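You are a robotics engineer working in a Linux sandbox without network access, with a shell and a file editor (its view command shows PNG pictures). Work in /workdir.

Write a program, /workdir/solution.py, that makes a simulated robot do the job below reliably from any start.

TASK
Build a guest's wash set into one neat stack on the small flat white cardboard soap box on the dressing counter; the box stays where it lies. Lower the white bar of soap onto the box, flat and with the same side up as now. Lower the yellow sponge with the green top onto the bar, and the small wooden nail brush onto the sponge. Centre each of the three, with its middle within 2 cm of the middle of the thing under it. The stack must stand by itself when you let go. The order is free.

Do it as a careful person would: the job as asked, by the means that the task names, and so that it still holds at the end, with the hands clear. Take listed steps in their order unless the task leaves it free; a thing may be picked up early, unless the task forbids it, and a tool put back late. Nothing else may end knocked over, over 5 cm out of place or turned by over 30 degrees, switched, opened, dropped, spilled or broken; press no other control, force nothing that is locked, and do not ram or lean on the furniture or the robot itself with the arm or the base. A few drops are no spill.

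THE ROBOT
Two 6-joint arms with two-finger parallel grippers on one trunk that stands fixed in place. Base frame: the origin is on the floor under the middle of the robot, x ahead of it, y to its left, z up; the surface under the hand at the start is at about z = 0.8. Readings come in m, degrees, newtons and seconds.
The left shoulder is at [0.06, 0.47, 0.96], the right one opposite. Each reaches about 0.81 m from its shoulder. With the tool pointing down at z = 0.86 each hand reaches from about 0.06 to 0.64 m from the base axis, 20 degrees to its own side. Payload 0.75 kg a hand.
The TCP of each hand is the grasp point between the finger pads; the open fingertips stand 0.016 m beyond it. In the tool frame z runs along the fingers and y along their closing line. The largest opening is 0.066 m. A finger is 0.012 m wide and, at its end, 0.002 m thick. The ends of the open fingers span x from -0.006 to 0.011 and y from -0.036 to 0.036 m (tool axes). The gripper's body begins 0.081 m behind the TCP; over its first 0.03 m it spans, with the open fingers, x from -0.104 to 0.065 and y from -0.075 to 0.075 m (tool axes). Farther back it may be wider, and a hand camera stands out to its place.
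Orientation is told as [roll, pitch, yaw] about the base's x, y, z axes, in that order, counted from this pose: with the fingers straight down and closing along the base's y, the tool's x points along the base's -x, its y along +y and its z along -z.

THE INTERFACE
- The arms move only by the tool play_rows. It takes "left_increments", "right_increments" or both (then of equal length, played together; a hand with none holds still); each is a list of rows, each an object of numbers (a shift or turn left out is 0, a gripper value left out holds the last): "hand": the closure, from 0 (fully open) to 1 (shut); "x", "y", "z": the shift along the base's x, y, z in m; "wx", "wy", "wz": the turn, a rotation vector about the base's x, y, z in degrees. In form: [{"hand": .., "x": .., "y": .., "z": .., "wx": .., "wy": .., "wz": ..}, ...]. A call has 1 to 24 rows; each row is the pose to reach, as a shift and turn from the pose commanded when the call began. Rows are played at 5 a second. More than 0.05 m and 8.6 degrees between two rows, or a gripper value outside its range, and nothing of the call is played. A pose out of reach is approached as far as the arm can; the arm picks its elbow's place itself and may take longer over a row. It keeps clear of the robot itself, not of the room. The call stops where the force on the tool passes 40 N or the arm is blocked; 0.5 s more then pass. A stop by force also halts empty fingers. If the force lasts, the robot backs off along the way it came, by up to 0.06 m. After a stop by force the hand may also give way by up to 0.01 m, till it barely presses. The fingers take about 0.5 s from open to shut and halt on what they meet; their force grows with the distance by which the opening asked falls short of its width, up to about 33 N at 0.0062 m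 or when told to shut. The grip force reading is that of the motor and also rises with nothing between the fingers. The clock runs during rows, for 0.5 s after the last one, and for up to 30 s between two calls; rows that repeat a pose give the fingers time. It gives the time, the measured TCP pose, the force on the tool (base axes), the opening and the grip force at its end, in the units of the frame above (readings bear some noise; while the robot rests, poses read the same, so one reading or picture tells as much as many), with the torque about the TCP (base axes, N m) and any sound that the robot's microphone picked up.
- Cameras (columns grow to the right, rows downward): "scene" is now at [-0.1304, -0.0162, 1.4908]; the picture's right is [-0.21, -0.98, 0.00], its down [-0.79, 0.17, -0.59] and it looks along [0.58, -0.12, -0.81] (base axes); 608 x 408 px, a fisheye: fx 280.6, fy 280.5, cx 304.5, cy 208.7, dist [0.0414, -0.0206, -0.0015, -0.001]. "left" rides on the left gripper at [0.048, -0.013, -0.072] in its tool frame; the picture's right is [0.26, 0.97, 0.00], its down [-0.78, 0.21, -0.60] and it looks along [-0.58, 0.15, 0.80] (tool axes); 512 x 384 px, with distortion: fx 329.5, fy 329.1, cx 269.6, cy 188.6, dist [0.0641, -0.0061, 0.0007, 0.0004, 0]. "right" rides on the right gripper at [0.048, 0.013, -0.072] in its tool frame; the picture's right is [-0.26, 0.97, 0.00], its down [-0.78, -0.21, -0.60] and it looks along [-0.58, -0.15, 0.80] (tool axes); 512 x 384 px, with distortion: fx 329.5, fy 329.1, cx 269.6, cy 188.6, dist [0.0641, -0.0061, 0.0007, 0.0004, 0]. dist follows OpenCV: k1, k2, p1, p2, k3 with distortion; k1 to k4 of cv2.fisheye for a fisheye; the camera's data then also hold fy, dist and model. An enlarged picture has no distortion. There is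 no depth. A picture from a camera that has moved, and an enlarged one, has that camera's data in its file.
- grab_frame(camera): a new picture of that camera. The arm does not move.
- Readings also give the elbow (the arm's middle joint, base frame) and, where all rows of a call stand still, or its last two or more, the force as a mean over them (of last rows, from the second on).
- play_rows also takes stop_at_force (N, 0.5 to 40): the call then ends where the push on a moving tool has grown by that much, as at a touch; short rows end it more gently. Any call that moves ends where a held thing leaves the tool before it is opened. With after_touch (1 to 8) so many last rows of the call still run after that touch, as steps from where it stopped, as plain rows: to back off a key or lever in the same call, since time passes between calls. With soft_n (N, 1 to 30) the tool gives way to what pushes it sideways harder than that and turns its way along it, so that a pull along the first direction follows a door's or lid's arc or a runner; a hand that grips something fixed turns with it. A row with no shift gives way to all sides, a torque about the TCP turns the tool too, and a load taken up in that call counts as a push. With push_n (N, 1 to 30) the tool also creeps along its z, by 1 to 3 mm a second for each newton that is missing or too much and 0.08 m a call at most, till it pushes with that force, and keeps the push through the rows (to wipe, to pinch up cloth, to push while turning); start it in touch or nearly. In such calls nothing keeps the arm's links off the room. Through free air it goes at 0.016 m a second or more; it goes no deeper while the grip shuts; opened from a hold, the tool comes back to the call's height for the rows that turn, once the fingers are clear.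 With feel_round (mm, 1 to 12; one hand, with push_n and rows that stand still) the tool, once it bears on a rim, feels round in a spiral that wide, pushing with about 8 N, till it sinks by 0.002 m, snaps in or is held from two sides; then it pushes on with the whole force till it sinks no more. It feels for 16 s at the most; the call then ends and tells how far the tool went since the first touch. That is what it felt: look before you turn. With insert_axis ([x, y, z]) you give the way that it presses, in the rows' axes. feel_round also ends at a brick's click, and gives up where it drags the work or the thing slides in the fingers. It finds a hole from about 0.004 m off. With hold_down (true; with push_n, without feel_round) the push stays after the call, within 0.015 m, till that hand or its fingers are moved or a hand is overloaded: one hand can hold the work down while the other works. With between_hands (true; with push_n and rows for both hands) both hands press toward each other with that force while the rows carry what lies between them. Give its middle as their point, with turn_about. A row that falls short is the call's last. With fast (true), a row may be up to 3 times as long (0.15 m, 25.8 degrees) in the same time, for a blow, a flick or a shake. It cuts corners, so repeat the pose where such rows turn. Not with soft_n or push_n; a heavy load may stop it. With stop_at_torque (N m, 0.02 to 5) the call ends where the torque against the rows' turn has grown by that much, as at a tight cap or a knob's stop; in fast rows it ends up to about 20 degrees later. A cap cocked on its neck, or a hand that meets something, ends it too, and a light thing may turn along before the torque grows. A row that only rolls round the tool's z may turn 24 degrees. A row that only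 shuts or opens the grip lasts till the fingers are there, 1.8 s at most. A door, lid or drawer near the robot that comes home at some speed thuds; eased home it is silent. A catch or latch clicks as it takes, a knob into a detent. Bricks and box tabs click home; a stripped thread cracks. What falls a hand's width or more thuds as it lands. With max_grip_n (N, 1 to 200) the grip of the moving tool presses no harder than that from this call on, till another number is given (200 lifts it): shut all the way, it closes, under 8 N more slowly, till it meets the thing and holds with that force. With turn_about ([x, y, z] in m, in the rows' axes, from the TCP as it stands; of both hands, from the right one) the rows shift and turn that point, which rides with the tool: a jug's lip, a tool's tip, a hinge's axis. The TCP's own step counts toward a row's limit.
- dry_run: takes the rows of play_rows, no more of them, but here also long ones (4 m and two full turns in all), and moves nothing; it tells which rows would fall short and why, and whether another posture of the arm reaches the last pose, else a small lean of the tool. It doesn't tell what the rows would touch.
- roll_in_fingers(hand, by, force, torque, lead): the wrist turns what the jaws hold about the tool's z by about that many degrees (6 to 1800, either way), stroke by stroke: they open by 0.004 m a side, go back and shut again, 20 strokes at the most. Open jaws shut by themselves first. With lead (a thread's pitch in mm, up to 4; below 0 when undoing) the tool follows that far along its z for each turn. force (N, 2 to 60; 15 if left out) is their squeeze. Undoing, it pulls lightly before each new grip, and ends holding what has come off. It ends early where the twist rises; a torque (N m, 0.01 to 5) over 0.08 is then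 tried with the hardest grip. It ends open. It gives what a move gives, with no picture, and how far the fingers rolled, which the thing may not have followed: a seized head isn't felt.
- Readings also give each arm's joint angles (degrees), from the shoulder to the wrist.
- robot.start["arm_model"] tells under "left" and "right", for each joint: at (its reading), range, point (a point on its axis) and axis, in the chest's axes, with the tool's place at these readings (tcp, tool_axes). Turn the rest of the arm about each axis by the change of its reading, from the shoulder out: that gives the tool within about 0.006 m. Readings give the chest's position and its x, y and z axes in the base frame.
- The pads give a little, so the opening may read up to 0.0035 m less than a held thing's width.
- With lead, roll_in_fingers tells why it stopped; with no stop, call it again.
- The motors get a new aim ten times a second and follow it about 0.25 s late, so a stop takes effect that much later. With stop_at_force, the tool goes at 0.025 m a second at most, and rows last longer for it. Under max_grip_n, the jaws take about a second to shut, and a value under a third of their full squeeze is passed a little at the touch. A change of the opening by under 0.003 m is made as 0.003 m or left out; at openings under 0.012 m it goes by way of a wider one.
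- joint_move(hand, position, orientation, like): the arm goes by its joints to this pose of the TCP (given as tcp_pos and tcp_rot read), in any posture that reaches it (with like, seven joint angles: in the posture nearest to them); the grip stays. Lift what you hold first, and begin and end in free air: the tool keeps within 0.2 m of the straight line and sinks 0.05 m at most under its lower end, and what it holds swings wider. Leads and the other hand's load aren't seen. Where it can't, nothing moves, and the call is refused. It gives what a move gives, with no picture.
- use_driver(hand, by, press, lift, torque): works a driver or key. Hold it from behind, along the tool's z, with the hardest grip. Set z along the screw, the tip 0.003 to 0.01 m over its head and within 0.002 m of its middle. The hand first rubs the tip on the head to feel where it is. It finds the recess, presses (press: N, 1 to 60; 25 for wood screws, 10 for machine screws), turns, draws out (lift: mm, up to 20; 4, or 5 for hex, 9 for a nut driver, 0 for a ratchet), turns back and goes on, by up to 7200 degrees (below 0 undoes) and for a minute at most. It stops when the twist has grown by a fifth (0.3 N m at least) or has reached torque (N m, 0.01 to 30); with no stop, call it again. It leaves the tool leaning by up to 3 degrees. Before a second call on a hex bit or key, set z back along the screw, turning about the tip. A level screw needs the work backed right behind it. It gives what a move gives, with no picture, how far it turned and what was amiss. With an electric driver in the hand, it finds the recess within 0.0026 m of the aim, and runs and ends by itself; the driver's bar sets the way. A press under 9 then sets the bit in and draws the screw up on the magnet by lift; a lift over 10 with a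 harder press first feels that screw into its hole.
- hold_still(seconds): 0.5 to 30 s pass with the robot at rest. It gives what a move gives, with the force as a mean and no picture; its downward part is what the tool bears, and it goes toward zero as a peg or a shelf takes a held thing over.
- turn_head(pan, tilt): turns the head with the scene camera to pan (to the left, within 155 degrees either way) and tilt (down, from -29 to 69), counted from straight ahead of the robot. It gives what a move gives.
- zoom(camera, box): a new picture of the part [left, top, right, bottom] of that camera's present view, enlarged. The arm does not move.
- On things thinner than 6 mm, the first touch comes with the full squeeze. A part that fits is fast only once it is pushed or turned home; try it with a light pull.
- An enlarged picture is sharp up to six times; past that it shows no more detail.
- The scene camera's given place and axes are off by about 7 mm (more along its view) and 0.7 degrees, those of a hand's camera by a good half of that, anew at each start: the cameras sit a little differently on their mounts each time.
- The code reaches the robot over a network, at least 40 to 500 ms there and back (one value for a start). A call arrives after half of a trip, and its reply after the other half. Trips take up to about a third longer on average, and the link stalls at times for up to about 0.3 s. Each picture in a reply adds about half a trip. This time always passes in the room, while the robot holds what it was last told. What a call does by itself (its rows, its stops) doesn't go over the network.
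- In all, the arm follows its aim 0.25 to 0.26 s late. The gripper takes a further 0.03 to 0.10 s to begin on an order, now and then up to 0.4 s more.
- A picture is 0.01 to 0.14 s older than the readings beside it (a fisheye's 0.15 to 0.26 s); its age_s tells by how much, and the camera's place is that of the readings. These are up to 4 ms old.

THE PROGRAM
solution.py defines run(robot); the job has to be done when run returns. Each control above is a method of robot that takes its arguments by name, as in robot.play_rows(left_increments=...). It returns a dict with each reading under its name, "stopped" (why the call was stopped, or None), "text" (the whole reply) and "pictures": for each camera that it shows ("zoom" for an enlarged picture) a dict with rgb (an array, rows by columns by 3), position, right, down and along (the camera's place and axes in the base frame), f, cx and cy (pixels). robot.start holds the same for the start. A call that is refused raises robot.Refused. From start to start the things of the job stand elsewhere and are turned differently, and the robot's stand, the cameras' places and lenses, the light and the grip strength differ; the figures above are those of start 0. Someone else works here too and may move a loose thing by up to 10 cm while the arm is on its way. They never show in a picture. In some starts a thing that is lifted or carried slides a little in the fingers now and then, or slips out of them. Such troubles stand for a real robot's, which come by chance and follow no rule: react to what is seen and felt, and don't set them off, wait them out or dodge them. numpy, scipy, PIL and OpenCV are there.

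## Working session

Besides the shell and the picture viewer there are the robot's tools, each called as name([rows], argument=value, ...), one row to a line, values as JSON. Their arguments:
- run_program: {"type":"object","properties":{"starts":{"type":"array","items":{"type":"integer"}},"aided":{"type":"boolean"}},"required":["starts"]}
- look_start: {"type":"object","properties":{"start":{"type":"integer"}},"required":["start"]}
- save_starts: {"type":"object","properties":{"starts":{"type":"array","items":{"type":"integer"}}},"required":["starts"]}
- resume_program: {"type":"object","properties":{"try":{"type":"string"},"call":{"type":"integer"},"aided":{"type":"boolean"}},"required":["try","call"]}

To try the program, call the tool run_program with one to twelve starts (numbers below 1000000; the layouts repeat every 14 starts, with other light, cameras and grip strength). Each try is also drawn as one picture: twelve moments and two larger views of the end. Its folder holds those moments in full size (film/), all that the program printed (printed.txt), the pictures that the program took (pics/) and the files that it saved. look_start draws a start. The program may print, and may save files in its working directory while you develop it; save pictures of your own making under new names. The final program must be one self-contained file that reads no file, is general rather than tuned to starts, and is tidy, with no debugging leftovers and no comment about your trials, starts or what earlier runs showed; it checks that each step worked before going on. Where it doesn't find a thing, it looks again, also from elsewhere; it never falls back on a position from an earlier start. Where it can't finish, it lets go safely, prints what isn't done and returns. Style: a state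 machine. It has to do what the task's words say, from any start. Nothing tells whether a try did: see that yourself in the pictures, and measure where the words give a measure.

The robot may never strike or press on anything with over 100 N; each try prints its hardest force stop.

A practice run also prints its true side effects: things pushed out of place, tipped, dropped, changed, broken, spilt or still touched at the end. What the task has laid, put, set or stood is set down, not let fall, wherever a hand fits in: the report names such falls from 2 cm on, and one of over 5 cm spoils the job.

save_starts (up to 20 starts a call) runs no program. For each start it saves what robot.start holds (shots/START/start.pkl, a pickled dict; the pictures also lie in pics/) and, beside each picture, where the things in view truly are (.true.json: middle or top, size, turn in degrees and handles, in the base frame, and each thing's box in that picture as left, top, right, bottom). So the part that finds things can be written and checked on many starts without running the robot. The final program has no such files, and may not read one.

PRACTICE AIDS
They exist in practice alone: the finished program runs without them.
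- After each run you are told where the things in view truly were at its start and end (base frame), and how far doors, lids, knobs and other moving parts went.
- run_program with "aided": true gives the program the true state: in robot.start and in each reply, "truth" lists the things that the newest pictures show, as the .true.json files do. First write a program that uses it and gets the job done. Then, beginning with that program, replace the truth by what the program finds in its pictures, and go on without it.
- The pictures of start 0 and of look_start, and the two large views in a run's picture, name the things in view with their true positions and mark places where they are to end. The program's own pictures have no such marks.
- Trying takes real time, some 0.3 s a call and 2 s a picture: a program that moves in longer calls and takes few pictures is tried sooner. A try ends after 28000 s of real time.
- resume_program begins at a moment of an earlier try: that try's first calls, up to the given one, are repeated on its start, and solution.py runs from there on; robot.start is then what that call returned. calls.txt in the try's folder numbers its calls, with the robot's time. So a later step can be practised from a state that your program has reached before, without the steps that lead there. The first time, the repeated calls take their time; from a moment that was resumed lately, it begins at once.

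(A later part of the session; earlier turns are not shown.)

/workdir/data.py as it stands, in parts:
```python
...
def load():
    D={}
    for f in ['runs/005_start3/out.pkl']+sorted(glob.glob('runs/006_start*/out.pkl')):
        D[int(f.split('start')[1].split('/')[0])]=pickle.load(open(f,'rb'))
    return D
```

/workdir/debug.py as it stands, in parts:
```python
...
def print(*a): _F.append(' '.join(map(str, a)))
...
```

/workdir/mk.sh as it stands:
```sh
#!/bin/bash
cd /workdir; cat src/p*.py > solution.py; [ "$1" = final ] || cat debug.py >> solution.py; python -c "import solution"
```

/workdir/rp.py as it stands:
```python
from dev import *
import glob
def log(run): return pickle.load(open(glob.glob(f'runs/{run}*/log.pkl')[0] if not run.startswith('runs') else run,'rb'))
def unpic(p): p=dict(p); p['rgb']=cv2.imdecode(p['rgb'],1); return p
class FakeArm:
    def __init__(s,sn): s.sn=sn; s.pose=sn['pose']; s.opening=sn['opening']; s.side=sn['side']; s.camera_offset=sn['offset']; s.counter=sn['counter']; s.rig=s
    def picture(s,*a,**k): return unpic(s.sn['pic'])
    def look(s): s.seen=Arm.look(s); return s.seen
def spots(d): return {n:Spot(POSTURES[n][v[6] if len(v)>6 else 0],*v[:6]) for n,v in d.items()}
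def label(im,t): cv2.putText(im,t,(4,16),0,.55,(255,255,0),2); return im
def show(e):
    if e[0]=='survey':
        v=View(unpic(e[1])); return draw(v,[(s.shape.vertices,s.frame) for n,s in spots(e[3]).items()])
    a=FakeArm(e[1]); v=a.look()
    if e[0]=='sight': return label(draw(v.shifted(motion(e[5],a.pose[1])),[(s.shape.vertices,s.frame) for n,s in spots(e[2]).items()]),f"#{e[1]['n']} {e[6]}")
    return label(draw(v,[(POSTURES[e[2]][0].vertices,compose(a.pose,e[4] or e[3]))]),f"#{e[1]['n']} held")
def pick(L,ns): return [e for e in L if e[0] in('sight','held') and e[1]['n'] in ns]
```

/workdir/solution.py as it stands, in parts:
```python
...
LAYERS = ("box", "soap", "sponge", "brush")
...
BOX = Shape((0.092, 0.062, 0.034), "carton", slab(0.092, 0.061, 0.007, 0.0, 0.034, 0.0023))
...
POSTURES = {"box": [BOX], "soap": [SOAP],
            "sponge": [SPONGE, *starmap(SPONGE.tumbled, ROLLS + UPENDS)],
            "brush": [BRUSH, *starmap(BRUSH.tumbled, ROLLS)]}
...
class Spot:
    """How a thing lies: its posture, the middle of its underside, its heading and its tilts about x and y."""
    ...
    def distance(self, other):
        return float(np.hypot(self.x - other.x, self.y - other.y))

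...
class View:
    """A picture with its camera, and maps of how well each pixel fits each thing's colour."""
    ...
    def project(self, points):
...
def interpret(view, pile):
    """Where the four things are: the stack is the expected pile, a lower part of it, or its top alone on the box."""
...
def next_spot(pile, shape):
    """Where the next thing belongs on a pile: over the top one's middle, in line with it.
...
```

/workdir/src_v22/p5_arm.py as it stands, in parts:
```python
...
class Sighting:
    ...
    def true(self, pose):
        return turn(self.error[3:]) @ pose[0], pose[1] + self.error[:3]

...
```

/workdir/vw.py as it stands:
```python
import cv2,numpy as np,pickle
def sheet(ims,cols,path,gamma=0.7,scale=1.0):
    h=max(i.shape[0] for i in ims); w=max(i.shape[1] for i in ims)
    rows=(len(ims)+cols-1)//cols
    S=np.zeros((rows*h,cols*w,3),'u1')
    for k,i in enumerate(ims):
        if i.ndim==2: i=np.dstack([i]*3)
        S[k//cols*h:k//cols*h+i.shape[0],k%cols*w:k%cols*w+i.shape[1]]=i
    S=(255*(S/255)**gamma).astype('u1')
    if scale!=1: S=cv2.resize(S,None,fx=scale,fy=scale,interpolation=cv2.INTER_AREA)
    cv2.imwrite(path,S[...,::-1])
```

View /workdir/runs/027_start87/film.png

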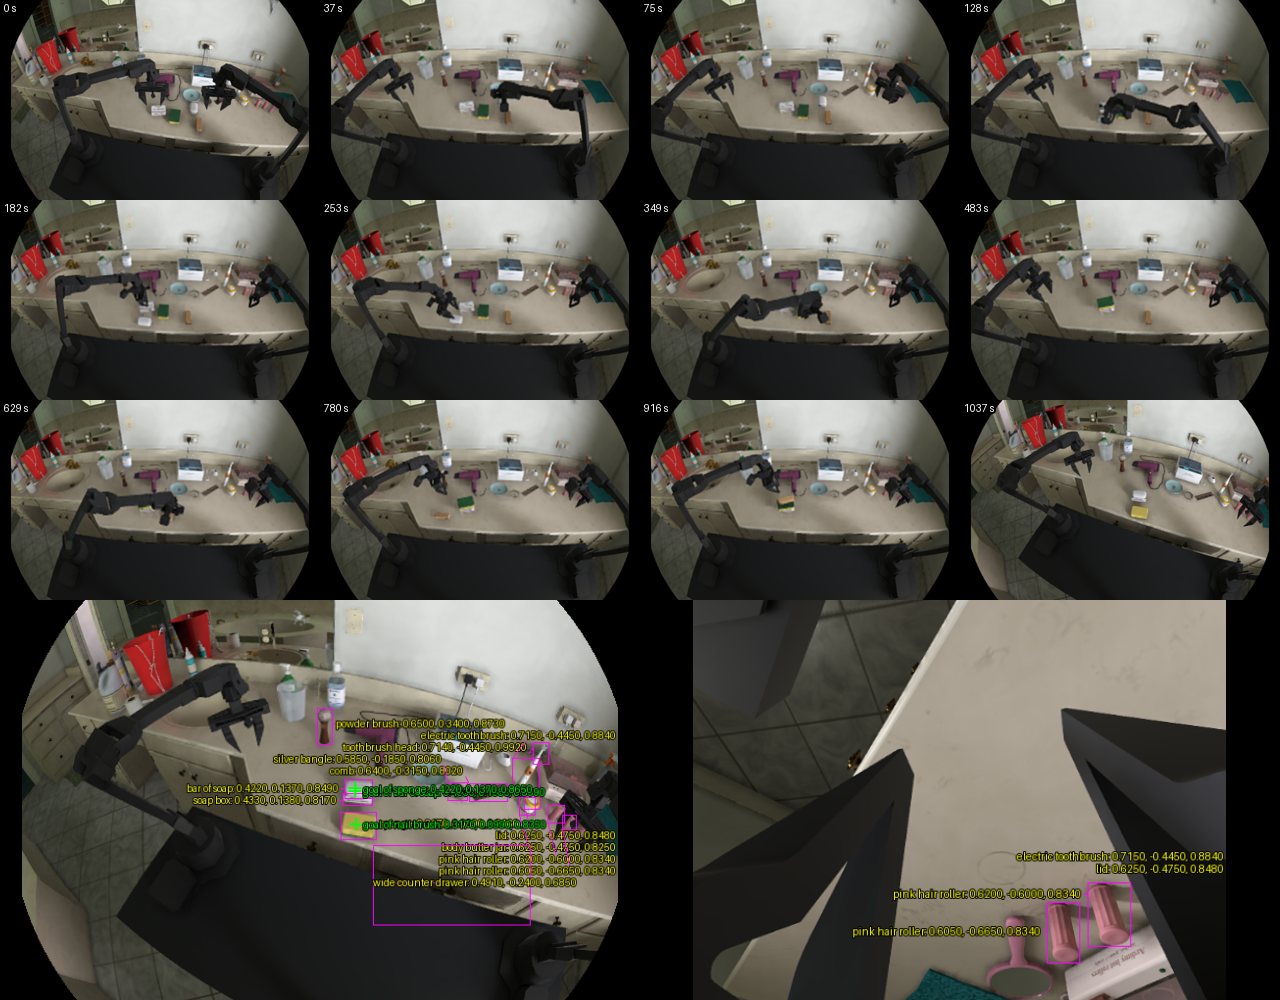

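```bash
cd /workdir && cat > t_z.py <<'E'
import sys,glob,json,numpy as np
from PIL import Image, ImageDraw
import solution as S
r=sys.argv[1]; c=np.array([float(sys.argv[2]),float(sys.argv[3]),840])/1e3; R=int(sys.argv[4]) if len(sys.argv)>4 else 170
tiles=[]
for f in sorted(glob.glob(f'runs/{r}/pics/*zoom.png')):
    im=Image.open(f).convert('RGB'); d=json.load(open(f[:-4]+'.json')); d['rgb']=np.array(im); x,y=S.View(d).project(c)
    t=im.crop((x-R,y-R*.8,x+R,y+R*.8)).resize((380,304),Image.LANCZOS); ImageDraw.Draw(t).text((4,4),f[-12:],fill=(255,0,0)); tiles.append(t)
W=4; o=Image.new('RGB',(380*W,304*((len(tiles)+W-1)//W)))
for i,t in enumerate(tiles): o.paste(t,(380*(i%W),304*(i//W)))
o.save('v/z.png')
E
python t_z.py 027_start87 400 100 190; ./mk.sh
```

```text
(no output)
```

View /workdir/v/z.png

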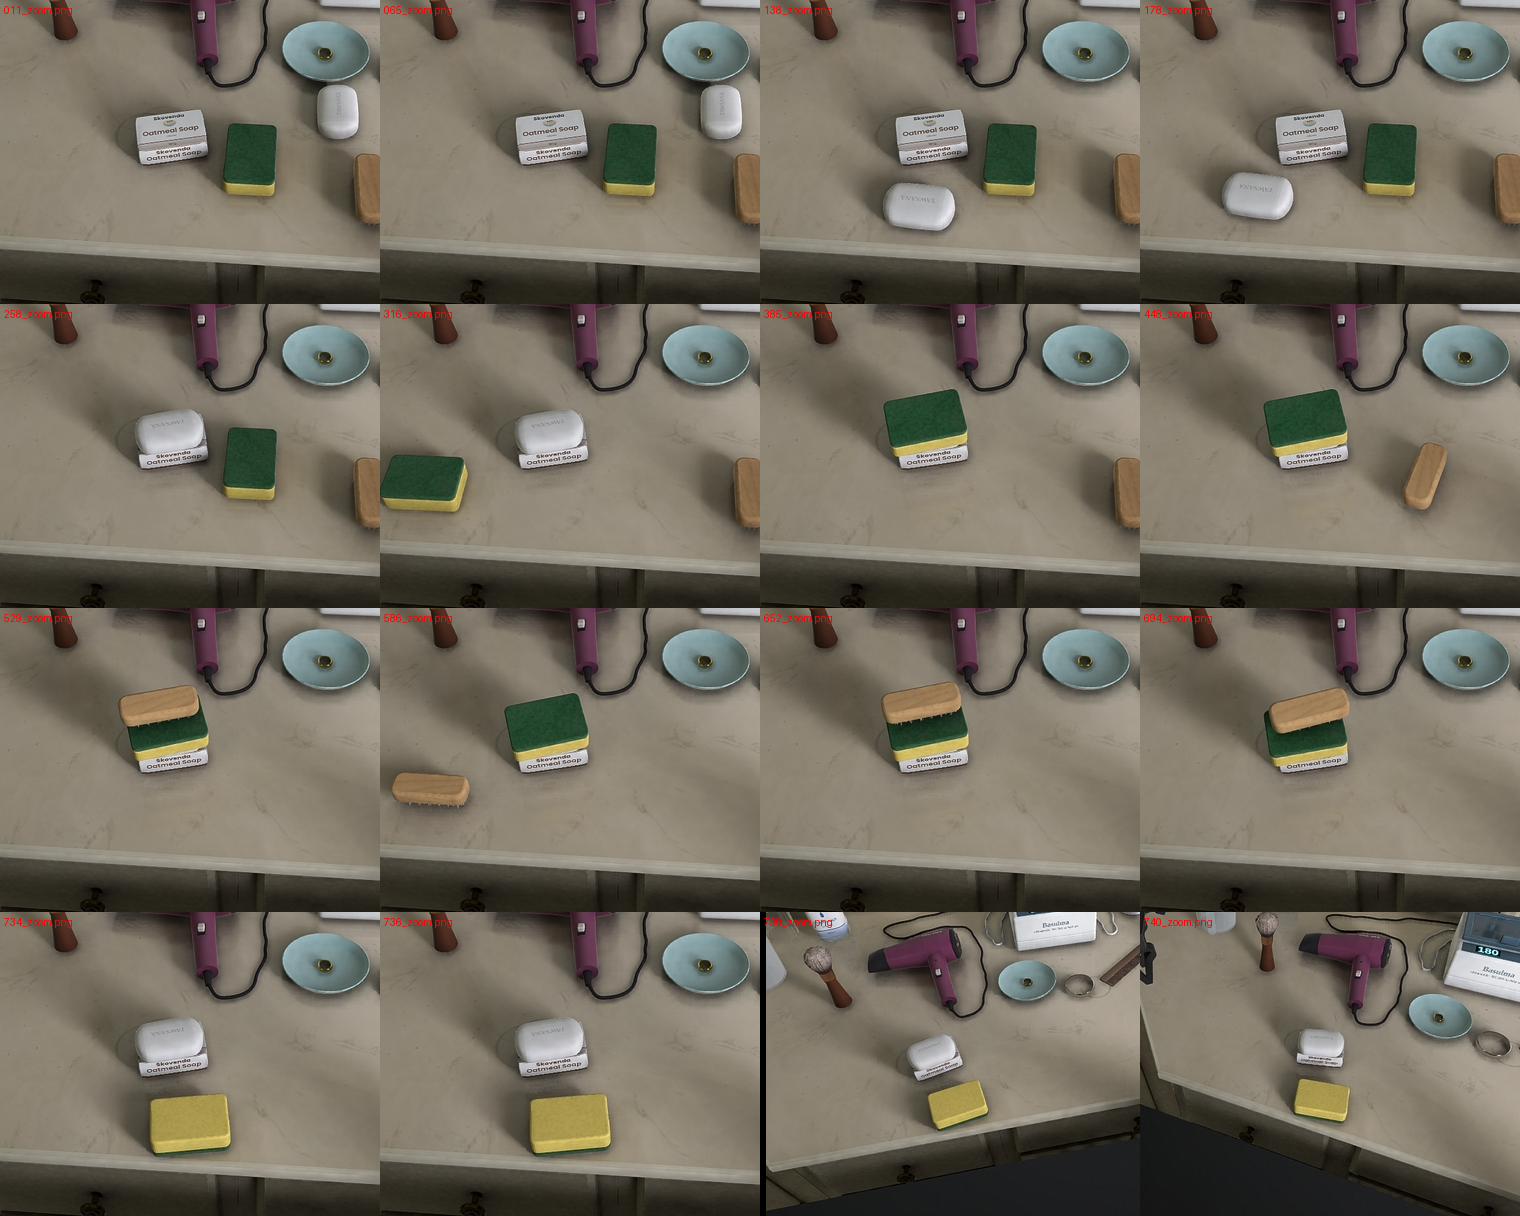

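run_program(starts=[87,74,67,60], aided=true)

```text
start 87: the program ran to its end; ended at 725 s after 515 calls; force stops 0; side effects: none; picture: runs/028_start87/film.png
truly, at the start (base frame, m): bar of soap middle [0.497, -0.085, 0.815], turned 0.0 degrees; soap box middle [0.433, 0.138, 0.817], turned -76.0 degrees; sponge middle [0.404, 0.03, 0.816]; nail brush middle [0.363, -0.12, 0.817], turned 0.0 degrees; silver bangle middle [0.585, -0.185, 0.806], turned -90.0 degrees; dryer switch middle [0.652, 0.121, 0.847], slid to -0.0 (shut 0.0, open 0.014); gold ring middle [0.62, -0.07, 0.807], turned -90.0 degrees; trinket dish middle [0.62, -0.07, 0.809], turned -90.0 degrees; top middle drawer middle [0.492, 0.23, 0.667], slid to 0.0 (shut 0.0, open 0.41); wide counter drawer middle [0.491, -0.24, 0.685], slid to 0.0 (shut 0.0, open 0.41); powder brush middle [0.65, 0.34, 0.873], turned -90.0 degrees; comb middle [0.64, -0.315, 0.802], turned -52.0 degrees; plum hair dryer middle [0.687, 0.177, 0.833], turned -90.0 degrees
truly, at the end (base frame, m): bar of soap middle [0.442, 0.144, 0.849], turned -75.0 degrees; soap box middle [0.433, 0.138, 0.817], turned -76.0 degrees; sponge middle [0.435, 0.147, 0.88]; nail brush middle [0.436, 0.149, 0.913], turned -75.0 degrees; lid middle [0.625, -0.475, 0.848], turned -80.0 degrees; powder brush middle [0.65, 0.34, 0.873], turned -90.0 degrees; body butter jar middle [0.625, -0.475, 0.825], turned -80.0 degrees; toothbrush head middle [0.714, -0.445, 0.992], turned -90.0 degrees; pink hair roller middle [0.62, -0.6, 0.834], turned -90.0 degrees; comb middle [0.64, -0.315, 0.802], turned -52.0 degrees; pink hair roller middle [0.605, -0.665, 0.834], turned -90.0 degrees; silver bangle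 middle [0.585, -0.185, 0.806], turned -90.0 degrees; wide counter drawer middle [0.491, -0.24, 0.685], slid to 0.0 (shut 0.0, open 0.41)
truly, parts that move: dryer switch slides from 0 (shut) to 14 (open) mm: -0 at the start, -0 to -0 on the way, -0 at the end; top middle drawer slides from 0 (shut) to 410 (open) mm: 0 at the start, 0 to 0 on the way, 0 at the end; wide counter drawer slides from 0 (shut) to 410 (open) mm: 0 at the start, 0 to 0 on the way, 0 at the end; cleaner start key slides from 0 (shut) to 2 (open) mm: -0 at the start, -0 to -0 on the way, -0 at the end; jewelry cleaner lid turns from 0 (shut) to 104 (open) degrees: -0 at the start, -0 to -0 on the way, -0 at the end; second middle drawer slides from 0 (shut) to 410 (open) mm: 0 at the start, 0 to 0 on the way, 0 at the end
CARRY: a move was stopped: stopped in row 5 (r; GRASP: a move was stopped: stopped in row 3 (l; CARRY: the left hand fell short; The stack stands. soap(-3,10,32,y1,t0) sponge(-5,-6,31,y0,t+0) brush(-2,1,33,y-0,t1)

start 74: the program ran to its end; ended at 627 s after 472 calls; force stops 0; side effects: none; picture: runs/028_start74/film.png
truly, at the start (base frame, m): bar of soap middle [0.518, 0.018, 0.815], turned 0.0 degrees; soap box middle [0.507, 0.116, 0.817], turned 149.0 degrees; sponge middle [0.467, 0.239, 0.816]; nail brush middle [0.416, -0.106, 0.817], turned 0.0 degrees; silver bangle middle [0.635, -0.135, 0.806], turned -90.0 degrees; gold ring middle [0.67, -0.02, 0.807], turned -90.0 degrees; trinket dish middle [0.67, -0.02, 0.809], turned -90.0 degrees; wide counter drawer middle [0.541, -0.19, 0.685], slid to 0.0 (shut 0.0, open 0.41); dryer switch middle [0.702, 0.171, 0.847], slid to -0.0 (shut 0.0, open 0.014); powder brush middle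 [0.7, 0.39, 0.873], turned -90.0 degrees; comb middle [0.69, -0.265, 0.802], turned -52.0 degrees; top middle drawer middle [0.542, 0.28, 0.667], slid to 0.0 (shut 0.0, open 0.41)
truly, at the end (base frame, m): bar of soap middle [0.508, 0.117, 0.849], turned -20.0 degrees; soap box middle [0.507, 0.116, 0.817], turned 149.0 degrees; sponge middle [0.507, 0.123, 0.879]; nail brush middle [0.504, 0.128, 0.912], turned 164.0 degrees; lid middle [0.675, -0.425, 0.848], turned -80.0 degrees; powder brush middle [0.7, 0.39, 0.873], turned -90.0 degrees; body butter jar middle [0.675, -0.425, 0.825], turned -80.0 degrees; pink hair roller middle [0.67, -0.55, 0.834], turned -90.0 degrees; pink hair roller middle [0.655, -0.615, 0.834], turned -90.0 degrees
truly, parts that move: wide counter drawer slides from 0 (shut) to 410 (open) mm: 0 at the start, 0 to 0 on the way, 0 at the end; dryer switch slides from 0 (shut) to 14 (open) mm: -0 at the start, -0 to -0 on the way, -0 at the end; top middle drawer slides from 0 (shut) to 410 (open) mm: 0 at the start, 0 to 0 on the way, 0 at the end; cleaner start key slides from 0 (shut) to 2 (open) mm: -0 at the start, -0 to -0 on the way, -0 at the end; jewelry cleaner lid turns from 0 (shut) to 104 (open) degrees: -0 at the start, -0 to -0 on the way, -0 at the end; second middle drawer slides from 0 (shut) to 410 (open) mm: 0 at the start, 0 to 0 on the way, 0 at the end; toothbrush button slides from 0 (shut) to 2 (open) mm: -0 at the start, -0 to -0 on the way, -0 at the end
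GRASP: the sponge slides in the fingers; CARRY: the sponge has swung in the fingers; The stack stands. soap(1,1,32,y11,t0) sponge(-3,5,30,y4,t+5) brush(-5,4,33,y0,t10)

start 67: the program ran to its end; ended at 594 s after 475 calls; force stops 0; side effects: none; picture: runs/028_start67/film.png
truly, at the start (base frame, m): bar of soap middle [0.399, -0.025, 0.815], turned 0.0 degrees; soap box middle [0.465, 0.119, 0.817], turned 172.0 degrees; sponge middle [0.353, 0.139, 0.816]; nail brush middle [0.475, 0.047, 0.817], turned 0.0 degrees; dryer switch middle [0.652, 0.221, 0.847], slid to -0.0 (shut 0.0, open 0.014); powder brush middle [0.65, 0.44, 0.873], turned -90.0 degrees; plum hair dryer middle [0.687, 0.277, 0.833], turned -90.0 degrees; top middle drawer middle [0.492, 0.33, 0.667], slid to 0.0 (shut 0.0, open 0.41); gold ring middle [0.62, 0.03, 0.807], turned -90.0 degrees; trinket dish middle [0.62, 0.03, 0.809], turned -90.0 degrees; silver bangle middle [0.585, -0.085, 0.806], turned -90.0 degrees; wide counter drawer middle [0.491, -0.14, 0.685], slid to 0.0 (shut 0.0, open 0.41)
truly, at the end (base frame, m): bar of soap middle [0.47, 0.119, 0.849], turned -9.0 degrees; soap box middle [0.465, 0.119, 0.817], turned 172.0 degrees; sponge middle [0.467, 0.13, 0.878]; nail brush middle [0.467, 0.13, 0.912], turned -10.0 degrees; powder brush middle [0.65, 0.44, 0.873], turned -90.0 degrees; lid middle [0.625, -0.375, 0.848], turned -80.0 degrees; pink hair roller middle [0.62, -0.5, 0.834], turned -90.0 degrees; body butter jar middle [0.625, -0.375, 0.825], turned -80.0 degrees; pink hair roller middle [0.605, -0.565, 0.834], turned -90.0 degrees; top middle drawer middle [0.492, 0.33, 0.667], slid to 0.0 (shut 0.0, open 0.41); toothbrush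 head middle [0.714, -0.345, 0.992], turned -90.0 degrees; toothbrush button middle [0.7, -0.345, 0.904], slid to -0.0 (shut 0.0, open 0.002); dryer switch middle [0.652, 0.221, 0.847], slid to -0.0 (shut 0.0, open 0.014)
truly, parts that move: dryer switch slides from 0 (shut) to 14 (open) mm: -0 at the start, -0 to -0 on the way, -0 at the end; top middle drawer slides from 0 (shut) to 410 (open) mm: 0 at the start, 0 to 0 on the way, 0 at the end; wide counter drawer slides from 0 (shut) to 410 (open) mm: 0 at the start, 0 to 0 on the way, 0 at the end; toothbrush button slides from 0 (shut) to 2 (open) mm: -0 at the start, -0 to -0 on the way, -0 at the end; cleaner start key slides from 0 (shut) to 2 (open) mm: -0 at the start, -0 to -0 on the way, -0 at the end; jewelry cleaner lid turns from 0 (shut) to 104 (open) degrees: -0 at the start, -0 to -0 on the way, -0 at the end; second middle drawer slides from 0 (shut) to 410 (open) mm: 0 at the start, 0 to 0 on the way, 0 at the end
GRASP: the sponge slides in the fingers; CARRY: the sponge has swung in the fingers; LOWER: the sponge is not in the fingers; CARRY: a move was stopped: stopped in row 6 (l; The stack stands. soap(5,1,32,y-1,t0) sponge(-5,10,29,y-3,t+4) brush(0,0,34,y2,t7)

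start 60: the program ran to its end; ended at 472 s after 372 calls; force stops 0; side effects: none; picture: runs/028_start60/film.png
truly, at the start (base frame, m): bar of soap middle [0.518, 0.018, 0.815], turned 0.0 degrees; soap box middle [0.507, 0.116, 0.817], turned 149.0 degrees; sponge middle [0.467, 0.239, 0.816]; nail brush middle [0.416, -0.106, 0.817], turned 0.0 degrees; pink hair roller middle [0.655, -0.615, 0.834], turned -90.0 degrees; top right drawer middle [0.542, -0.65, 0.668], slid to 0.0 (shut 0.0, open 0.41); pink hair roller middle [0.67, -0.55, 0.834], turned -90.0 degrees; hand mirror middle [0.692, -0.75, 0.806], turned -48.0 degrees; lid middle [0.675, -0.425, 0.848], turned -80.0 degrees; body butter jar middle [0.675, -0.425, 0.825], turned -80.0 degrees
truly, at the end (base frame, m): bar of soap middle [0.508, 0.118, 0.849], turned -21.0 degrees; soap box middle [0.507, 0.116, 0.817], turned 149.0 degrees; sponge middle [0.506, 0.123, 0.879]; nail brush middle [0.506, 0.127, 0.912], turned 157.0 degrees; lid middle [0.675, -0.425, 0.848], turned -80.0 degrees; powder brush middle [0.7, 0.39, 0.873], turned -90.0 degrees; body butter jar middle [0.675, -0.425, 0.825], turned -80.0 degrees; pink hair roller middle [0.67, -0.55, 0.834], turned -90.0 degrees; pink hair roller middle [0.655, -0.615, 0.834], turned -90.0 degrees
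truly, parts that move: top right drawer slides from 0 (shut) to 410 (open) mm: 0 at the start, 0 to 0 on the way, 0 at the end; top middle drawer slides from 0 (shut) to 410 (open) mm: 0 at the start, 0 to 0 on the way, 0 at the end; dryer switch slides from 0 (shut) to 14 (open) mm: -0 at the start, -0 to -0 on the way, -0 at the end; wide counter drawer slides from 0 (shut) to 410 (open) mm: 0 at the start, 0 to 0 on the way, 0 at the end; cleaner start key slides from 0 (shut) to 2 (open) mm: -0 at the start, -0 to -0 on the way, -0 at the end; jewelry cleaner lid turns from 0 (shut) to 104 (open) degrees: -0 at the start, -0 to -0 on the way, -0 at the end; second middle drawer slides from 0 (shut) to 410 (open) mm: 0 at the start, 0 to 0 on the way, 0 at the end; toothbrush button slides from 0 (shut) to 2 (open) mm: -0 at the start, -0 to -0 on the way, -0 at the end
GRASP: the sponge slides in the fingers; The stack stands. soap(0,2,32,y10,t0) sponge(-4,4,30,y-0,t+5) brush(-1,4,33,y-2,t10)
```

```bash
cd /workdir && cat > t_rz.py <<'E'
import sys,glob,json,numpy as np
from PIL import Image
from solution import *
import builtins
def load(f):
    d=json.load(open(f[:-4]+'.json')); d['rgb']=np.array(Image.open(f).convert('RGB')); return d
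if __name__=='__main__':
    r=sys.argv[1]; pile={'box':Spot(BOX)}
    for a in sys.argv[2:]:
        n,k=a.split(':'); v=View(load(f'runs/{r}/pics/{n}_zoom.png'))
        while len(pile)<int(k): nm=LAYERS[len(pile)]; pile[nm]=next_spot(pile,POSTURES[nm][0])
        th=interpret(v,pile); pile={n:th[n] for n in LAYERS if n in th and (n=='box' or th[n].is_stacked)}
        builtins.print(n,' '.join(f"{n}({s.x*1e3:.0f},{s.y*1e3:.0f},{s.z*1e3:.0f},y{s.yaw:.0f})" for n,s in th.items()),[round(pile[a].distance(pile[b])*1e3) for a,b in zip(list(pile),list(pile)[1:])])
E
python t_rz.py 027_start87 178:1 258:2 316:2 385:3 448:3 529:4 586:4 652:4 694:4; ls runs/027_start74/pics/*zoom.png; python t_z.py 027_start74 480 120 190
```

```text
178 box(445,133,800,y104) soap(344,187,800,y85) sponge(414,24,800,y-0) brush(371,-130,800,y0) []
258 box(445,133,800,y104) soap(436,130,834,y104) sponge(414,24,800,y-0) brush(371,-130,800,y0) [9]
316 box(444,133,800,y104) soap(435,130,834,y104) sponge(364,287,800,y91) brush(371,-130,800,y0) [9]
385 box(444,133,800,y106) soap(435,131,834,y106) sponge(422,133,864,y107) brush(371,-130,800,y0) [9, 13]
448 box(445,133,800,y105) soap(436,130,834,y105) sponge(421,133,864,y107) brush(392,-24,800,y165) [9, 15]
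529 box(445,133,800,y104) soap(436,130,834,y104) sponge(419,131,864,y108) brush(419,136,896,y107) [9, 17, 5]
586 box(445,133,800,y104) soap(436,130,834,y104) sponge(421,131,864,y108) brush(355,275,800,y89) [9, 15]
652 box(445,133,800,y105) soap(436,130,834,y105) sponge(419,131,864,y109) brush(426,133,896,y110) [9, 17, 7]
694 box(444,133,800,y105) soap(436,130,834,y105) sponge(410,131,864,y107) brush(412,122,896,y113) [9, 26, 9]
runs/027_start74/pics/010_zoom.png
runs/027_start74/pics/085_zoom.png
runs/027_start74/pics/164_zoom.png
runs/027_start74/pics/183_zoom.png
runs/027_start74/pics/265_zoom.png
runs/027_start74/pics/326_zoom.png
runs/027_start74/pics/410_zoom.png
```

View /workdir/v/z.png

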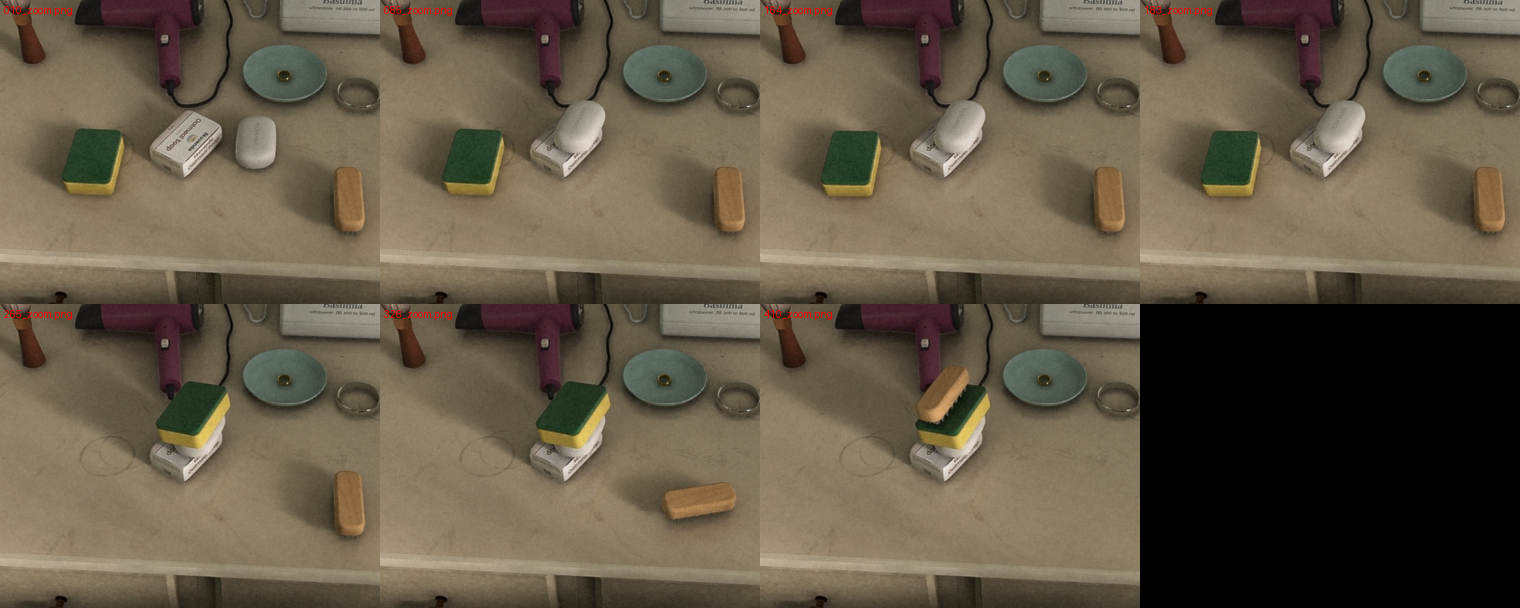

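```bash
cd /workdir && python t_rz.py 027_start74 010:1 085:2 164:2 183:2 265:3 326:3 410:4; grep -v "^   #" runs/028_start87/log.txt | cut -c1-260 | sed -n 1,200p | grep -v -E "^ (PLAN|SURVEY|RETREAT)"
```

```text
010 box(520,131,800,y150) soap(529,31,800,y2) sponge(475,257,800,y1) brush(426,-96,800,y1) []
085 box(531,123,800,y149) soap(531,123,834,y149) sponge(475,257,800,y2) brush(426,-96,800,y1) [0]
164 box(532,123,800,y148) soap(529,116,834,y146) sponge(472,259,800,y4) brush(426,-96,800,y1) [7]
183 box(532,122,800,y148) soap(529,116,834,y146) sponge(472,259,800,y4) brush(426,-96,800,y1) [7]
265 box(522,128,800,y156) soap(520,121,834,y154) sponge(522,118,864,y160) brush(426,-96,800,y1) [7, 4]
326 box(521,129,800,y151) soap(520,122,834,y149) sponge(522,118,864,y160) brush(426,-57,800,y106) [7, 5]
410 box(521,129,800,y150) soap(519,122,834,y148) sponge(522,118,864,y159) brush(517,129,896,y160) [7, 5, 12]
 PREPARE #0 t 0.0
   cal left True [-0.8 -0.9  4.8]
   cal right True [-3.   1.5  4.6]
   seen box(445,133,800,y104,p0) soap(511,-96,800,y3,p0) sponge(415,24,800,y-1,p0) brush(371,-129,800,y0,p0) | true soap(497,-85,815,y0,t0) box(433,138,817,y-76,t0) sponge(404,30,816,y180,t+0) brush(363,-120,817,y0,t0)
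   stack 
 MOVE soap right 0 28 c8 (511,-96,800,y3) (340,125,800,y90)
 APPROACH #9 t 13.6
 GRASP #32 t 42.7
   hand grasp #39 [-0.3  1.9  0.1] yaw 0 tilt 1 w 0.0528
 CARRY #39 t 52.9
CARRY: a move was stopped: stopped in row 5 (right hand): the held thing left the tool; the commanded pose is now the measured one
 RECOVER #40 t 55.0
   seen box(445,133,800,y104,p0) soap(514,-100,800,y2,p0) sponge(415,24,800,y-1,p0) brush(371,-129,800,y0,p0) | true soap(499,-87,815,y0,t0) box(433,138,817,y-76,t0) sponge(404,30,816,y180,t+0) brush(363,-120,817,y0,t0)
   stack 
 MOVE soap right 0 28 c9 (514,-100,800,y2) (340,125,800,y90)
 APPROACH #52 t 76.4
 GRASP #72 t 100.6
   hand grasp #79 [-0.6  2.2  0.1] yaw 0 tilt 2 w 0.0528
 CARRY #79 t 110.8
   hand carry #82 [-15.2   0.7   5.8] yaw 0 tilt 2 w 0.052
 LOWER #82 t 121.8
   reseat True [  0.5  -2.5 -11.8]
 RELEASE #102 t 144.7
   at [0.8 2.3 0.4] [-1.8 -0.7 -3. ]
   hand down #102 [-15.4   0.5   5.6] yaw 2 tilt 3 w 0.052
   before 
   seen box(445,133,800,y104,p0) soap(330,133,800,y88,p0) sponge(415,24,800,y-0,p0) brush(371,-129,800,y0,p0) | true soap(322,139,815,y89,t0) box(433,138,817,y-76,t0) sponge(404,30,816,y180,t+0) brush(363,-120,817,y0,t0)
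   stack 
 MOVE soap left 0 20 c2 (330,133,800,y88) (445,133,834,y-76)
 AIM #115 t 166.7
 APPROACH #132 t 189.5
 GRASP #154 t 214.3
GRASP: a move was stopped: stopped in row 3 (left hand): the held thing left the tool; the commanded pose is now the measured one
 RECOVER #159 t 222.5
   seen box(445,133,800,y104,p0) soap(326,131,800,y88,p0) sponge(415,24,800,y-0,p0) brush(371,-129,800,y0,p0) | true soap(317,137,815,y88,t11) box(433,138,817,y-76,t0) sponge(404,30,816,y180,t+0) brush(363,-120,817,y0,t0)
   stack 
 MOVE soap left 0 28 c3 (326,131,800,y88) (445,133,834,y-76)
 AIM #171 t 245.0
 APPROACH #188 t 269.1
 GRASP #208 t 292.2
   hand grasp #214 [ 0.7 -1.4 -0.2] yaw 0 tilt 10 w 0.052
 CARRY #214 t 301.3
   hand carry #216 [  0.5  -3.4 -13.2] yaw -3 tilt 19 w 0.052
 LOWER #216 t 309.2
   reseat True [-1.4 -4.  -3.7]
 RELEASE #240 t 337.1
   at [ 0.8 -1.1 -3.5] [ 2.8 -4.   3.8]
   hand down #240 [  1.   -5.6 -15.7] yaw -6 tilt 3 w 0.052
   before soap(-4,8,33,y0,t3)
   seen box(445,133,800,y104,p0) soap(452,137,834,y-76,p0) sponge(415,24,800,y-1,p0) brush(371,-129,800,y0,p0) | true soap(442,145,849,y-75,t0) box(433,138,817,y-76,t0) sponge(404,30,816,y180,t+0) brush(363,-120,817,y0,t0)
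   stack soap(-4,11,32,y1,t0)
 MOVE sponge left 45 13 c11 (415,24,800,y-1) (370,275,800,y90)
 APPROACH #252 t 356.5
 GRASP #275 t 388.2
   hand grasp #282 [-0.4  0.   5.5] yaw 3 tilt +8 w 0.0328
 CARRY #282 t 399.6
CARRY: the left hand fell short
 RECOVER #283 t 401.2
 CARRY #287 t 406.8
   hand carry #289 [-19.2  -0.4  21.8] yaw -32 tilt +38 w 0.0296
 LOWER #289 t 413.2
 RELEASE #303 t 430.3
   at [-1.  -0.1 -4.9] [-0.1  3.4 -0.1]
   hand down #303 [ 4.5  1.6 -3.8] yaw 1 tilt +2 w 0.0296
   before soap(-4,11,32,y1,t0)
   seen box(445,133,800,y104,p0) soap(452,137,834,y-77,p0) sponge(361,274,800,y90,p0) brush(371,-129,800,y0,p0) | true soap(442,145,849,y-75,t0) box(433,138,817,y-76,t0) sponge(352,277,816,y91,t+0) brush(363,-120,817,y0,t0)
   stack soap(-4,11,32,y1,t0)
 MOVE sponge left -45 13 c1 (361,274,800,y90) (452,137,864,y103)
 AIM #314 t 449.0
 APPROACH #329 t 470.6
 GRASP #352 t 493.3
   hand grasp #358 [-1.7  0.4  2.5] yaw 1 tilt +3 w 0.0348
 CARRY #358 t 502.9
   overlap 0.92
   hand carry #360 [0.5 5.7 0.1] yaw -2 tilt +4 w 0.0348
 LOWER #360 t 506.6
 RELEASE #374 t 524.4
   at [-0.2 -0.  -3.4] [1.1 0.4 6.2]
   hand down #374 [ 1.5  4.7 -4.5] yaw -5 tilt +4 w 0.0348
   before soap(-4,9,32,y1,t2) sponge(-5,-1,31,y-2,t+4)
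   seen box(445,133,800,y105,p0) soap(451,138,834,y-75,p0) sponge(446,143,864,y106,p0) brush(371,-129,800,y0,p0) | true soap(442,144,849,y-75,t0) box(433,138,817,y-76,t0) sponge(435,147,880,y106,t+0) brush(363,-120,817,y0,t0)
   stack soap(-3,10,32,y1,t0) sponge(-5,-6,31,y1,t+0)
 MOVE brush right 0 20 c5 (371,-129,800,y0) (355,-40,800,y-90)
 APPROACH #385 t 542.5
 GRASP #405 t 572.7
   hand grasp #411 [-1.8 -0.1  5.5] yaw 0 tilt 0 w 0.0352
 CARRY #411 t 581.8
   hand carry #412 [-5.4  5.9  9.9] yaw 0 tilt 1 w 0.0348
 LOWER #412 t 585.5
   reseat True [-0.5 -0.7 -8.2]
 RELEASE #432 t 608.2
   at [-0.3  0.4  2.9] [-0.4 -1.3 -1. ]
   hand down #432 [-6.2  5.7  9.4] yaw 0 tilt 1 w 0.0348
   before soap(-3,10,32,y1,t0) sponge(-5,-6,31,y1,t+0)
   seen box(445,133,800,y104,p0) soap(452,137,834,y-76,p0) sponge(446,143,864,y106,p0) brush(354,-40,800,y91,p0) | true soap(442,144,849,y-75,t0) box(433,138,817,y-76,t0) sponge(435,147,880,y106,t+0) brush(346,-31,817,y-90,t0)
   stack soap(-3,10,32,y1,t0) sponge(-5,-6,31,y1,t+0)
 MOVE brush left 0 20 c2 (354,-40,800,y91) (450,144,896,y106)
 AIM #444 t 627.4
 APPROACH #460 t 654.0
 GRASP #483 t 676.8
   hand grasp #490 [-0.3  1.6 -0.9] yaw 0 tilt 1 w 0.0352
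 CARRY #490 t 687.0
   hand carry #491 [1.  4.  0.2] yaw -2 tilt 2 w 0.0352
 LOWER #491 t 691.4
   reseat True [-1.   0.2  1. ]
 RELEASE #505 t 707.6
   at [ 0.6 -0.3  4.5] [ 0.8 -3.5  4.4]
   hand down #505 [0.5 3.1 1. ] yaw -2 tilt 5 w 0.0352
   before soap(-3,10,32,y1,t0) sponge(-5,-6,31,y-0,t+0) brush(-0,2,35,y-1,t5)
   seen box(445,133,800,y104,p0) soap(452,137,834,y-76,p0) sponge(446,143,864,y106,p0) brush(448,144,896,y105,p0) | true soap(442,144,849,y-75,t0) box(433,138,817,y-76,t0) sponge(435,147,880,y-75,t+0) brush(436,149,913,y-75,t1)
   stack soap(-3,10,32,y1,t0) sponge(-5,-6,31,y0,t+0) brush(-2,1,33,y-0,t1)
The stack stands.
```

```bash
cd /workdir && cat t_reg.py dev.py | head -90; ls runs | sed 's/_.*//' | uniq -c | tr '\n' ' '; ls runs/*/log.pkl | sed 's/_.*//' | uniq -c | tr '\n' ' '
```

```text
from rp import *
import sys,glob
bad=0;n=0
for r in sys.argv[1:]:
  for f in sorted(glob.glob(f'runs/{r}*/log.pkl')):
    S=[e for e in log(f) if e[0]=='survey' and e[1].get('model')!='radial']
    for k in {0,len(S)-1}:
        e=S[k]; R=interpret(View(unpic(e[1])),spots(e[2])); T=e[4]; n+=1
        off=R['box'].point-T['box'][0] if 'box' in R else 0
        err={m:round(np.linalg.norm((s.point-T[m][0]-off)[:2])*1e3) for m,s in R.items()}
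        if len(R)<4 or max(err.values())>6 or any(s.shape is not POSTURES[m][0] for m,s in R.items()): bad+=1; print(f[5:-8],k,err,[POSTURES[m].index(s.shape) for m,s in R.items()])
print(bad,'of',n)
import glob,os
_src=''.join(open(f).read() for f in sorted(glob.glob('/workdir/src/p*.py')))
open('/workdir/_all.py','w').write(_src)
from _all import *
import _all
from vw import *; from data import *
np.set_printoptions(suppress=True,linewidth=200,precision=2)
def draw(view,items,color=(255,0,0)):
    im=np.ascontiguousarray(view.picture['rgb']).copy()
    for verts,fr in items:
        px=view.project(view.outline(verts,fr,120)@fr[0].T+fr[1])
        for u,v in px:
            if 0<=u<view.width-2 and 0<=v<view.height-1: im[int(round(v)),int(round(u))]=color; im[int(round(v)),int(round(u))+1]=color
    return im
def rd(rep,side): return np.array(rep[side+'_tcp_pos']),Rotation.from_euler('xyz',rep[side+'_tcp_rot'],degrees=True).as_matrix()@np.diag([-1.,1,-1])
      1 002       1 003       1 004       1 005      10 006       1 007       4 008       2 009       3 010       2 011       4 012       4 013       2 014       1 015       4 016       8 017       4 018       3 019       6 020       3 021       1 022       1 023       8 024       8 025      10 026      12 027       4 028       1 runs/007       4 runs/008       2 runs/009       3 runs/010       2 runs/011       4 runs/012       4 runs/013       2 runs/014       1 runs/015       4 runs/016       8 runs/017       4 runs/018       3 runs/019       6 runs/020       3 runs/021       1 runs/022       1 runs/023       8 runs/024       8 runs/025       4 runs/028 
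```

```bash
cd /workdir && cat > t_off.py <<'E'
from rp import *
import sys
rows=[]
for f in sorted(sum([glob.glob(f'runs/{p}*/log.pkl') for p in sys.argv[1:]],[])):
    try: L=pickle.load(open(f,'rb'))
    except Exception as e: continue
    for k,e in enumerate(L):
        if e[0]!='survey' or len(e)<5: continue
        T,R=e[4],e[3]
        if len(T)<4: continue
        h=1
        while h<4 and T[LAYERS[h]][0][2]>T[LAYERS[h-1]][0][2]+0.025 and np.linalg.norm((T[LAYERS[h]][0]-T[LAYERS[h-1]][0])[:2])<0.045: h+=1
        if h<2: continue
        out=[]
        for lo,up in zip(LAYERS[:h],LAYERS[1:h]):
            t=(T[up][0]-T[lo][0])[:2]*1e3
            s=(np.array(R[up][:2])-R[lo][:2])*1e3 if up in R and lo in R and R[up][2]>0.82 else np.array([np.nan]*2)
            out.append((t,s))
        rows.append((f.split('/')[1],k,h,out))
pickle.dump(rows,open('off.pkl','wb'))
for h in (2,3,4):
    for j in range(h-1):
        a=np.array([r[3][j] for r in rows if r[2]==h]); t=np.linalg.norm(a[:,0],axis=1); s=np.linalg.norm(a[:,1],axis=1); d=s-t; ok=np.isfinite(d)
        print('height',h,LAYERS[j+1],len(a),'missed',(~ok).sum(),'true pct',np.percentile(t,[50,80,90,97,100]).round(1),'dist err pct',np.percentile(d[ok],[0,3,10,50,90,97,100]).round(1),'vec err',np.percentile(np.linalg.norm(a[ok,1]-a[ok,0],axis=1),[50,90,97,100]).round(1),'bias',np.mean(a[ok,1]-a[ok,0],axis=0).round(1))
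for r in rows:
    if any(np.linalg.norm(t)>12 or not np.linalg.norm(s)<13 for t,s in r[3]): print(r[0],r[1],' | '.join(f"true({t[0]:.0f},{t[1]:.0f}) est({s[0]:.0f},{s[1]:.0f})" for t,s in r[3]))
E
python t_off.py 01 02
```

```text
height 2 soap 138 missed 38 true pct [ 2.8  3.   3.  26.7 28.6] dist err pct [-5.  -3.3 -3.  -1.7  3.   6.8  7.7] vec err [2.2 4.8 7.3 7.8] bias [-0.1 -0.3]
height 3 soap 75 missed 0 true pct [ 1.4  3.   5.  28.6 28.6] dist err pct [-28.6 -28.6  -3.2  -1.4   0.    3.1   5.7] vec err [ 1.4  4.6 28.6 28.6] bias [-1.2 -1.5]
height 3 sponge 75 missed 0 true pct [ 7.2 10.  10.2 22.4 22.4] dist err pct [-7.9 -5.5 -1.8  0.5  3.   4.3  6.4] vec err [ 2.1  5.4 22.  22.8] bias [-1.3 -1.1]
height 4 soap 33 missed 0 true pct [ 2.2  3.1  3.2  5.2 10.8] dist err pct [-4.1 -3.2 -3.2 -2.2  1.   2.5  5.7] vec err [2.2 3.2 4.2 5.8] bias [-0.4 -0.1]
height 4 sponge 33 missed 0 true pct [ 6.1 10.4 11.6 12.6 23.1] dist err pct [-15.2  -3.7  -2.8   1.2   3.8   6.9   8. ] vec err [ 2.9  6.4  8.8 28.5] bias [-1.4 -0.5]
height 4 brush 33 missed 0 true pct [ 5.4  8.1 11.3 17.3 24.7] dist err pct [-20.9  -9.6  -2.9  -0.    2.4   2.9   3. ] vec err [ 1.9  4.4 10.1 28.1] bias [-0.6  0.4]
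016_start29 330 true(0,-1) est(-2,-2) | true(12,-1) est(9,-1) | true(-17,1) est(-14,1)
016_start29 375 true(-3,0) est(nan,nan)
016_start29 412 true(-3,0) est(nan,nan)
016_start29 415 true(-3,0) est(nan,nan)
016_start29 418 true(-3,0) est(nan,nan)
016_start29 421 true(-3,0) est(nan,nan)
016_start29 426 true(-3,0) est(nan,nan)
016_start29 439 true(-3,0) est(nan,nan)
016_start29 442 true(-3,0) est(nan,nan)
016_start29 445 true(-3,0) est(nan,nan)
016_start29 448 true(-3,0) est(nan,nan)
016_start29 452 true(-3,0) est(nan,nan)
016_start29 503 true(-3,0) est(nan,nan)
016_start29 506 true(-3,0) est(nan,nan)
016_start29 722 true(-3,0) est(nan,nan)
016_start29 725 true(-3,0) est(nan,nan)
016_start29 728 true(-3,0) est(nan,nan)
016_start29 731 true(-3,0) est(nan,nan)
016_start29 736 true(-3,0) est(nan,nan)
016_start29 786 true(-3,0) est(nan,nan)
016_start31 519 true(1,1) est(-3,2) | true(2,23) est(-7,-4) | true(-9,-23) est(3,2)
017_start33 169 true(0,-1) est(nan,nan)
017_start33 184 true(0,-1) est(nan,nan)
017_start33 222 true(0,-1) est(nan,nan)
017_start33 260 true(0,-1) est(nan,nan)
017_start33 275 true(0,-1) est(nan,nan)
017_start33 313 true(0,-1) est(nan,nan)
017_start33 327 true(0,-1) est(nan,nan)
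017_start33 343 true(0,-1) est(nan,nan)
017_start33 357 true(0,-1) est(nan,nan)
017_start33 372 true(0,-1) est(nan,nan)
017_start33 388 true(0,-1) est(nan,nan)
017_start33 403 true(0,-1) est(nan,nan)
017_start33 418 true(0,-1) est(nan,nan)
017_start33 433 true(0,-1) est(nan,nan)
017_start39 330 true(2,1) est(0,0) | true(7,10) est(8,10) | true(-1,-3) est(1,-2)
024_start41 356 true(17,23) est(0,0) | true(-10,20) est(-14,-1)
024_start41 402 true(17,23) est(0,0) | true(-10,20) est(-16,-1)
024_start41 448 true(17,23) est(0,0) | true(-10,20) est(-17,-1)
024_start41 497 true(17,23) est(0,0) | true(-10,20) est(-18,-1)
024_start41 562 true(17,23) est(nan,nan)
024_start41 601 true(17,23) est(nan,nan)
024_start41 641 true(17,23) est(nan,nan)
024_start41 658 true(17,23) est(nan,nan)
024_start41 675 true(17,23) est(nan,nan)
024_start41 895 true(-3,0) est(0,0) | true(-10,1) est(-15,1)
024_start41 972 true(-3,0) est(0,0) | true(-10,-1) est(-18,-2) | true(5,-3) est(8,-1)
024_start41 1044 true(-3,0) est(0,0) | true(-10,-1) est(-16,-1)
024_start41 1281 true(-3,0) est(0,0) | true(-7,5) est(-14,6) | true(2,4) est(4,3)
024_start43 349 true(2,-1) est(0,0) | true(-2,-3) est(-1,-4) | true(16,1) est(7,-1)
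024_start45 790 true(1,-1) est(0,0) | true(-10,-10) est(-7,-10)
025_start53 425 true(0,1) est(0,0) | true(-3,11) est(-4,12) | true(-2,-2) est(-2,-2)
028_start67 582 true(5,0) est(10,2) | true(-3,11) est(-9,10) | true(0,0) est(-1,1)
```

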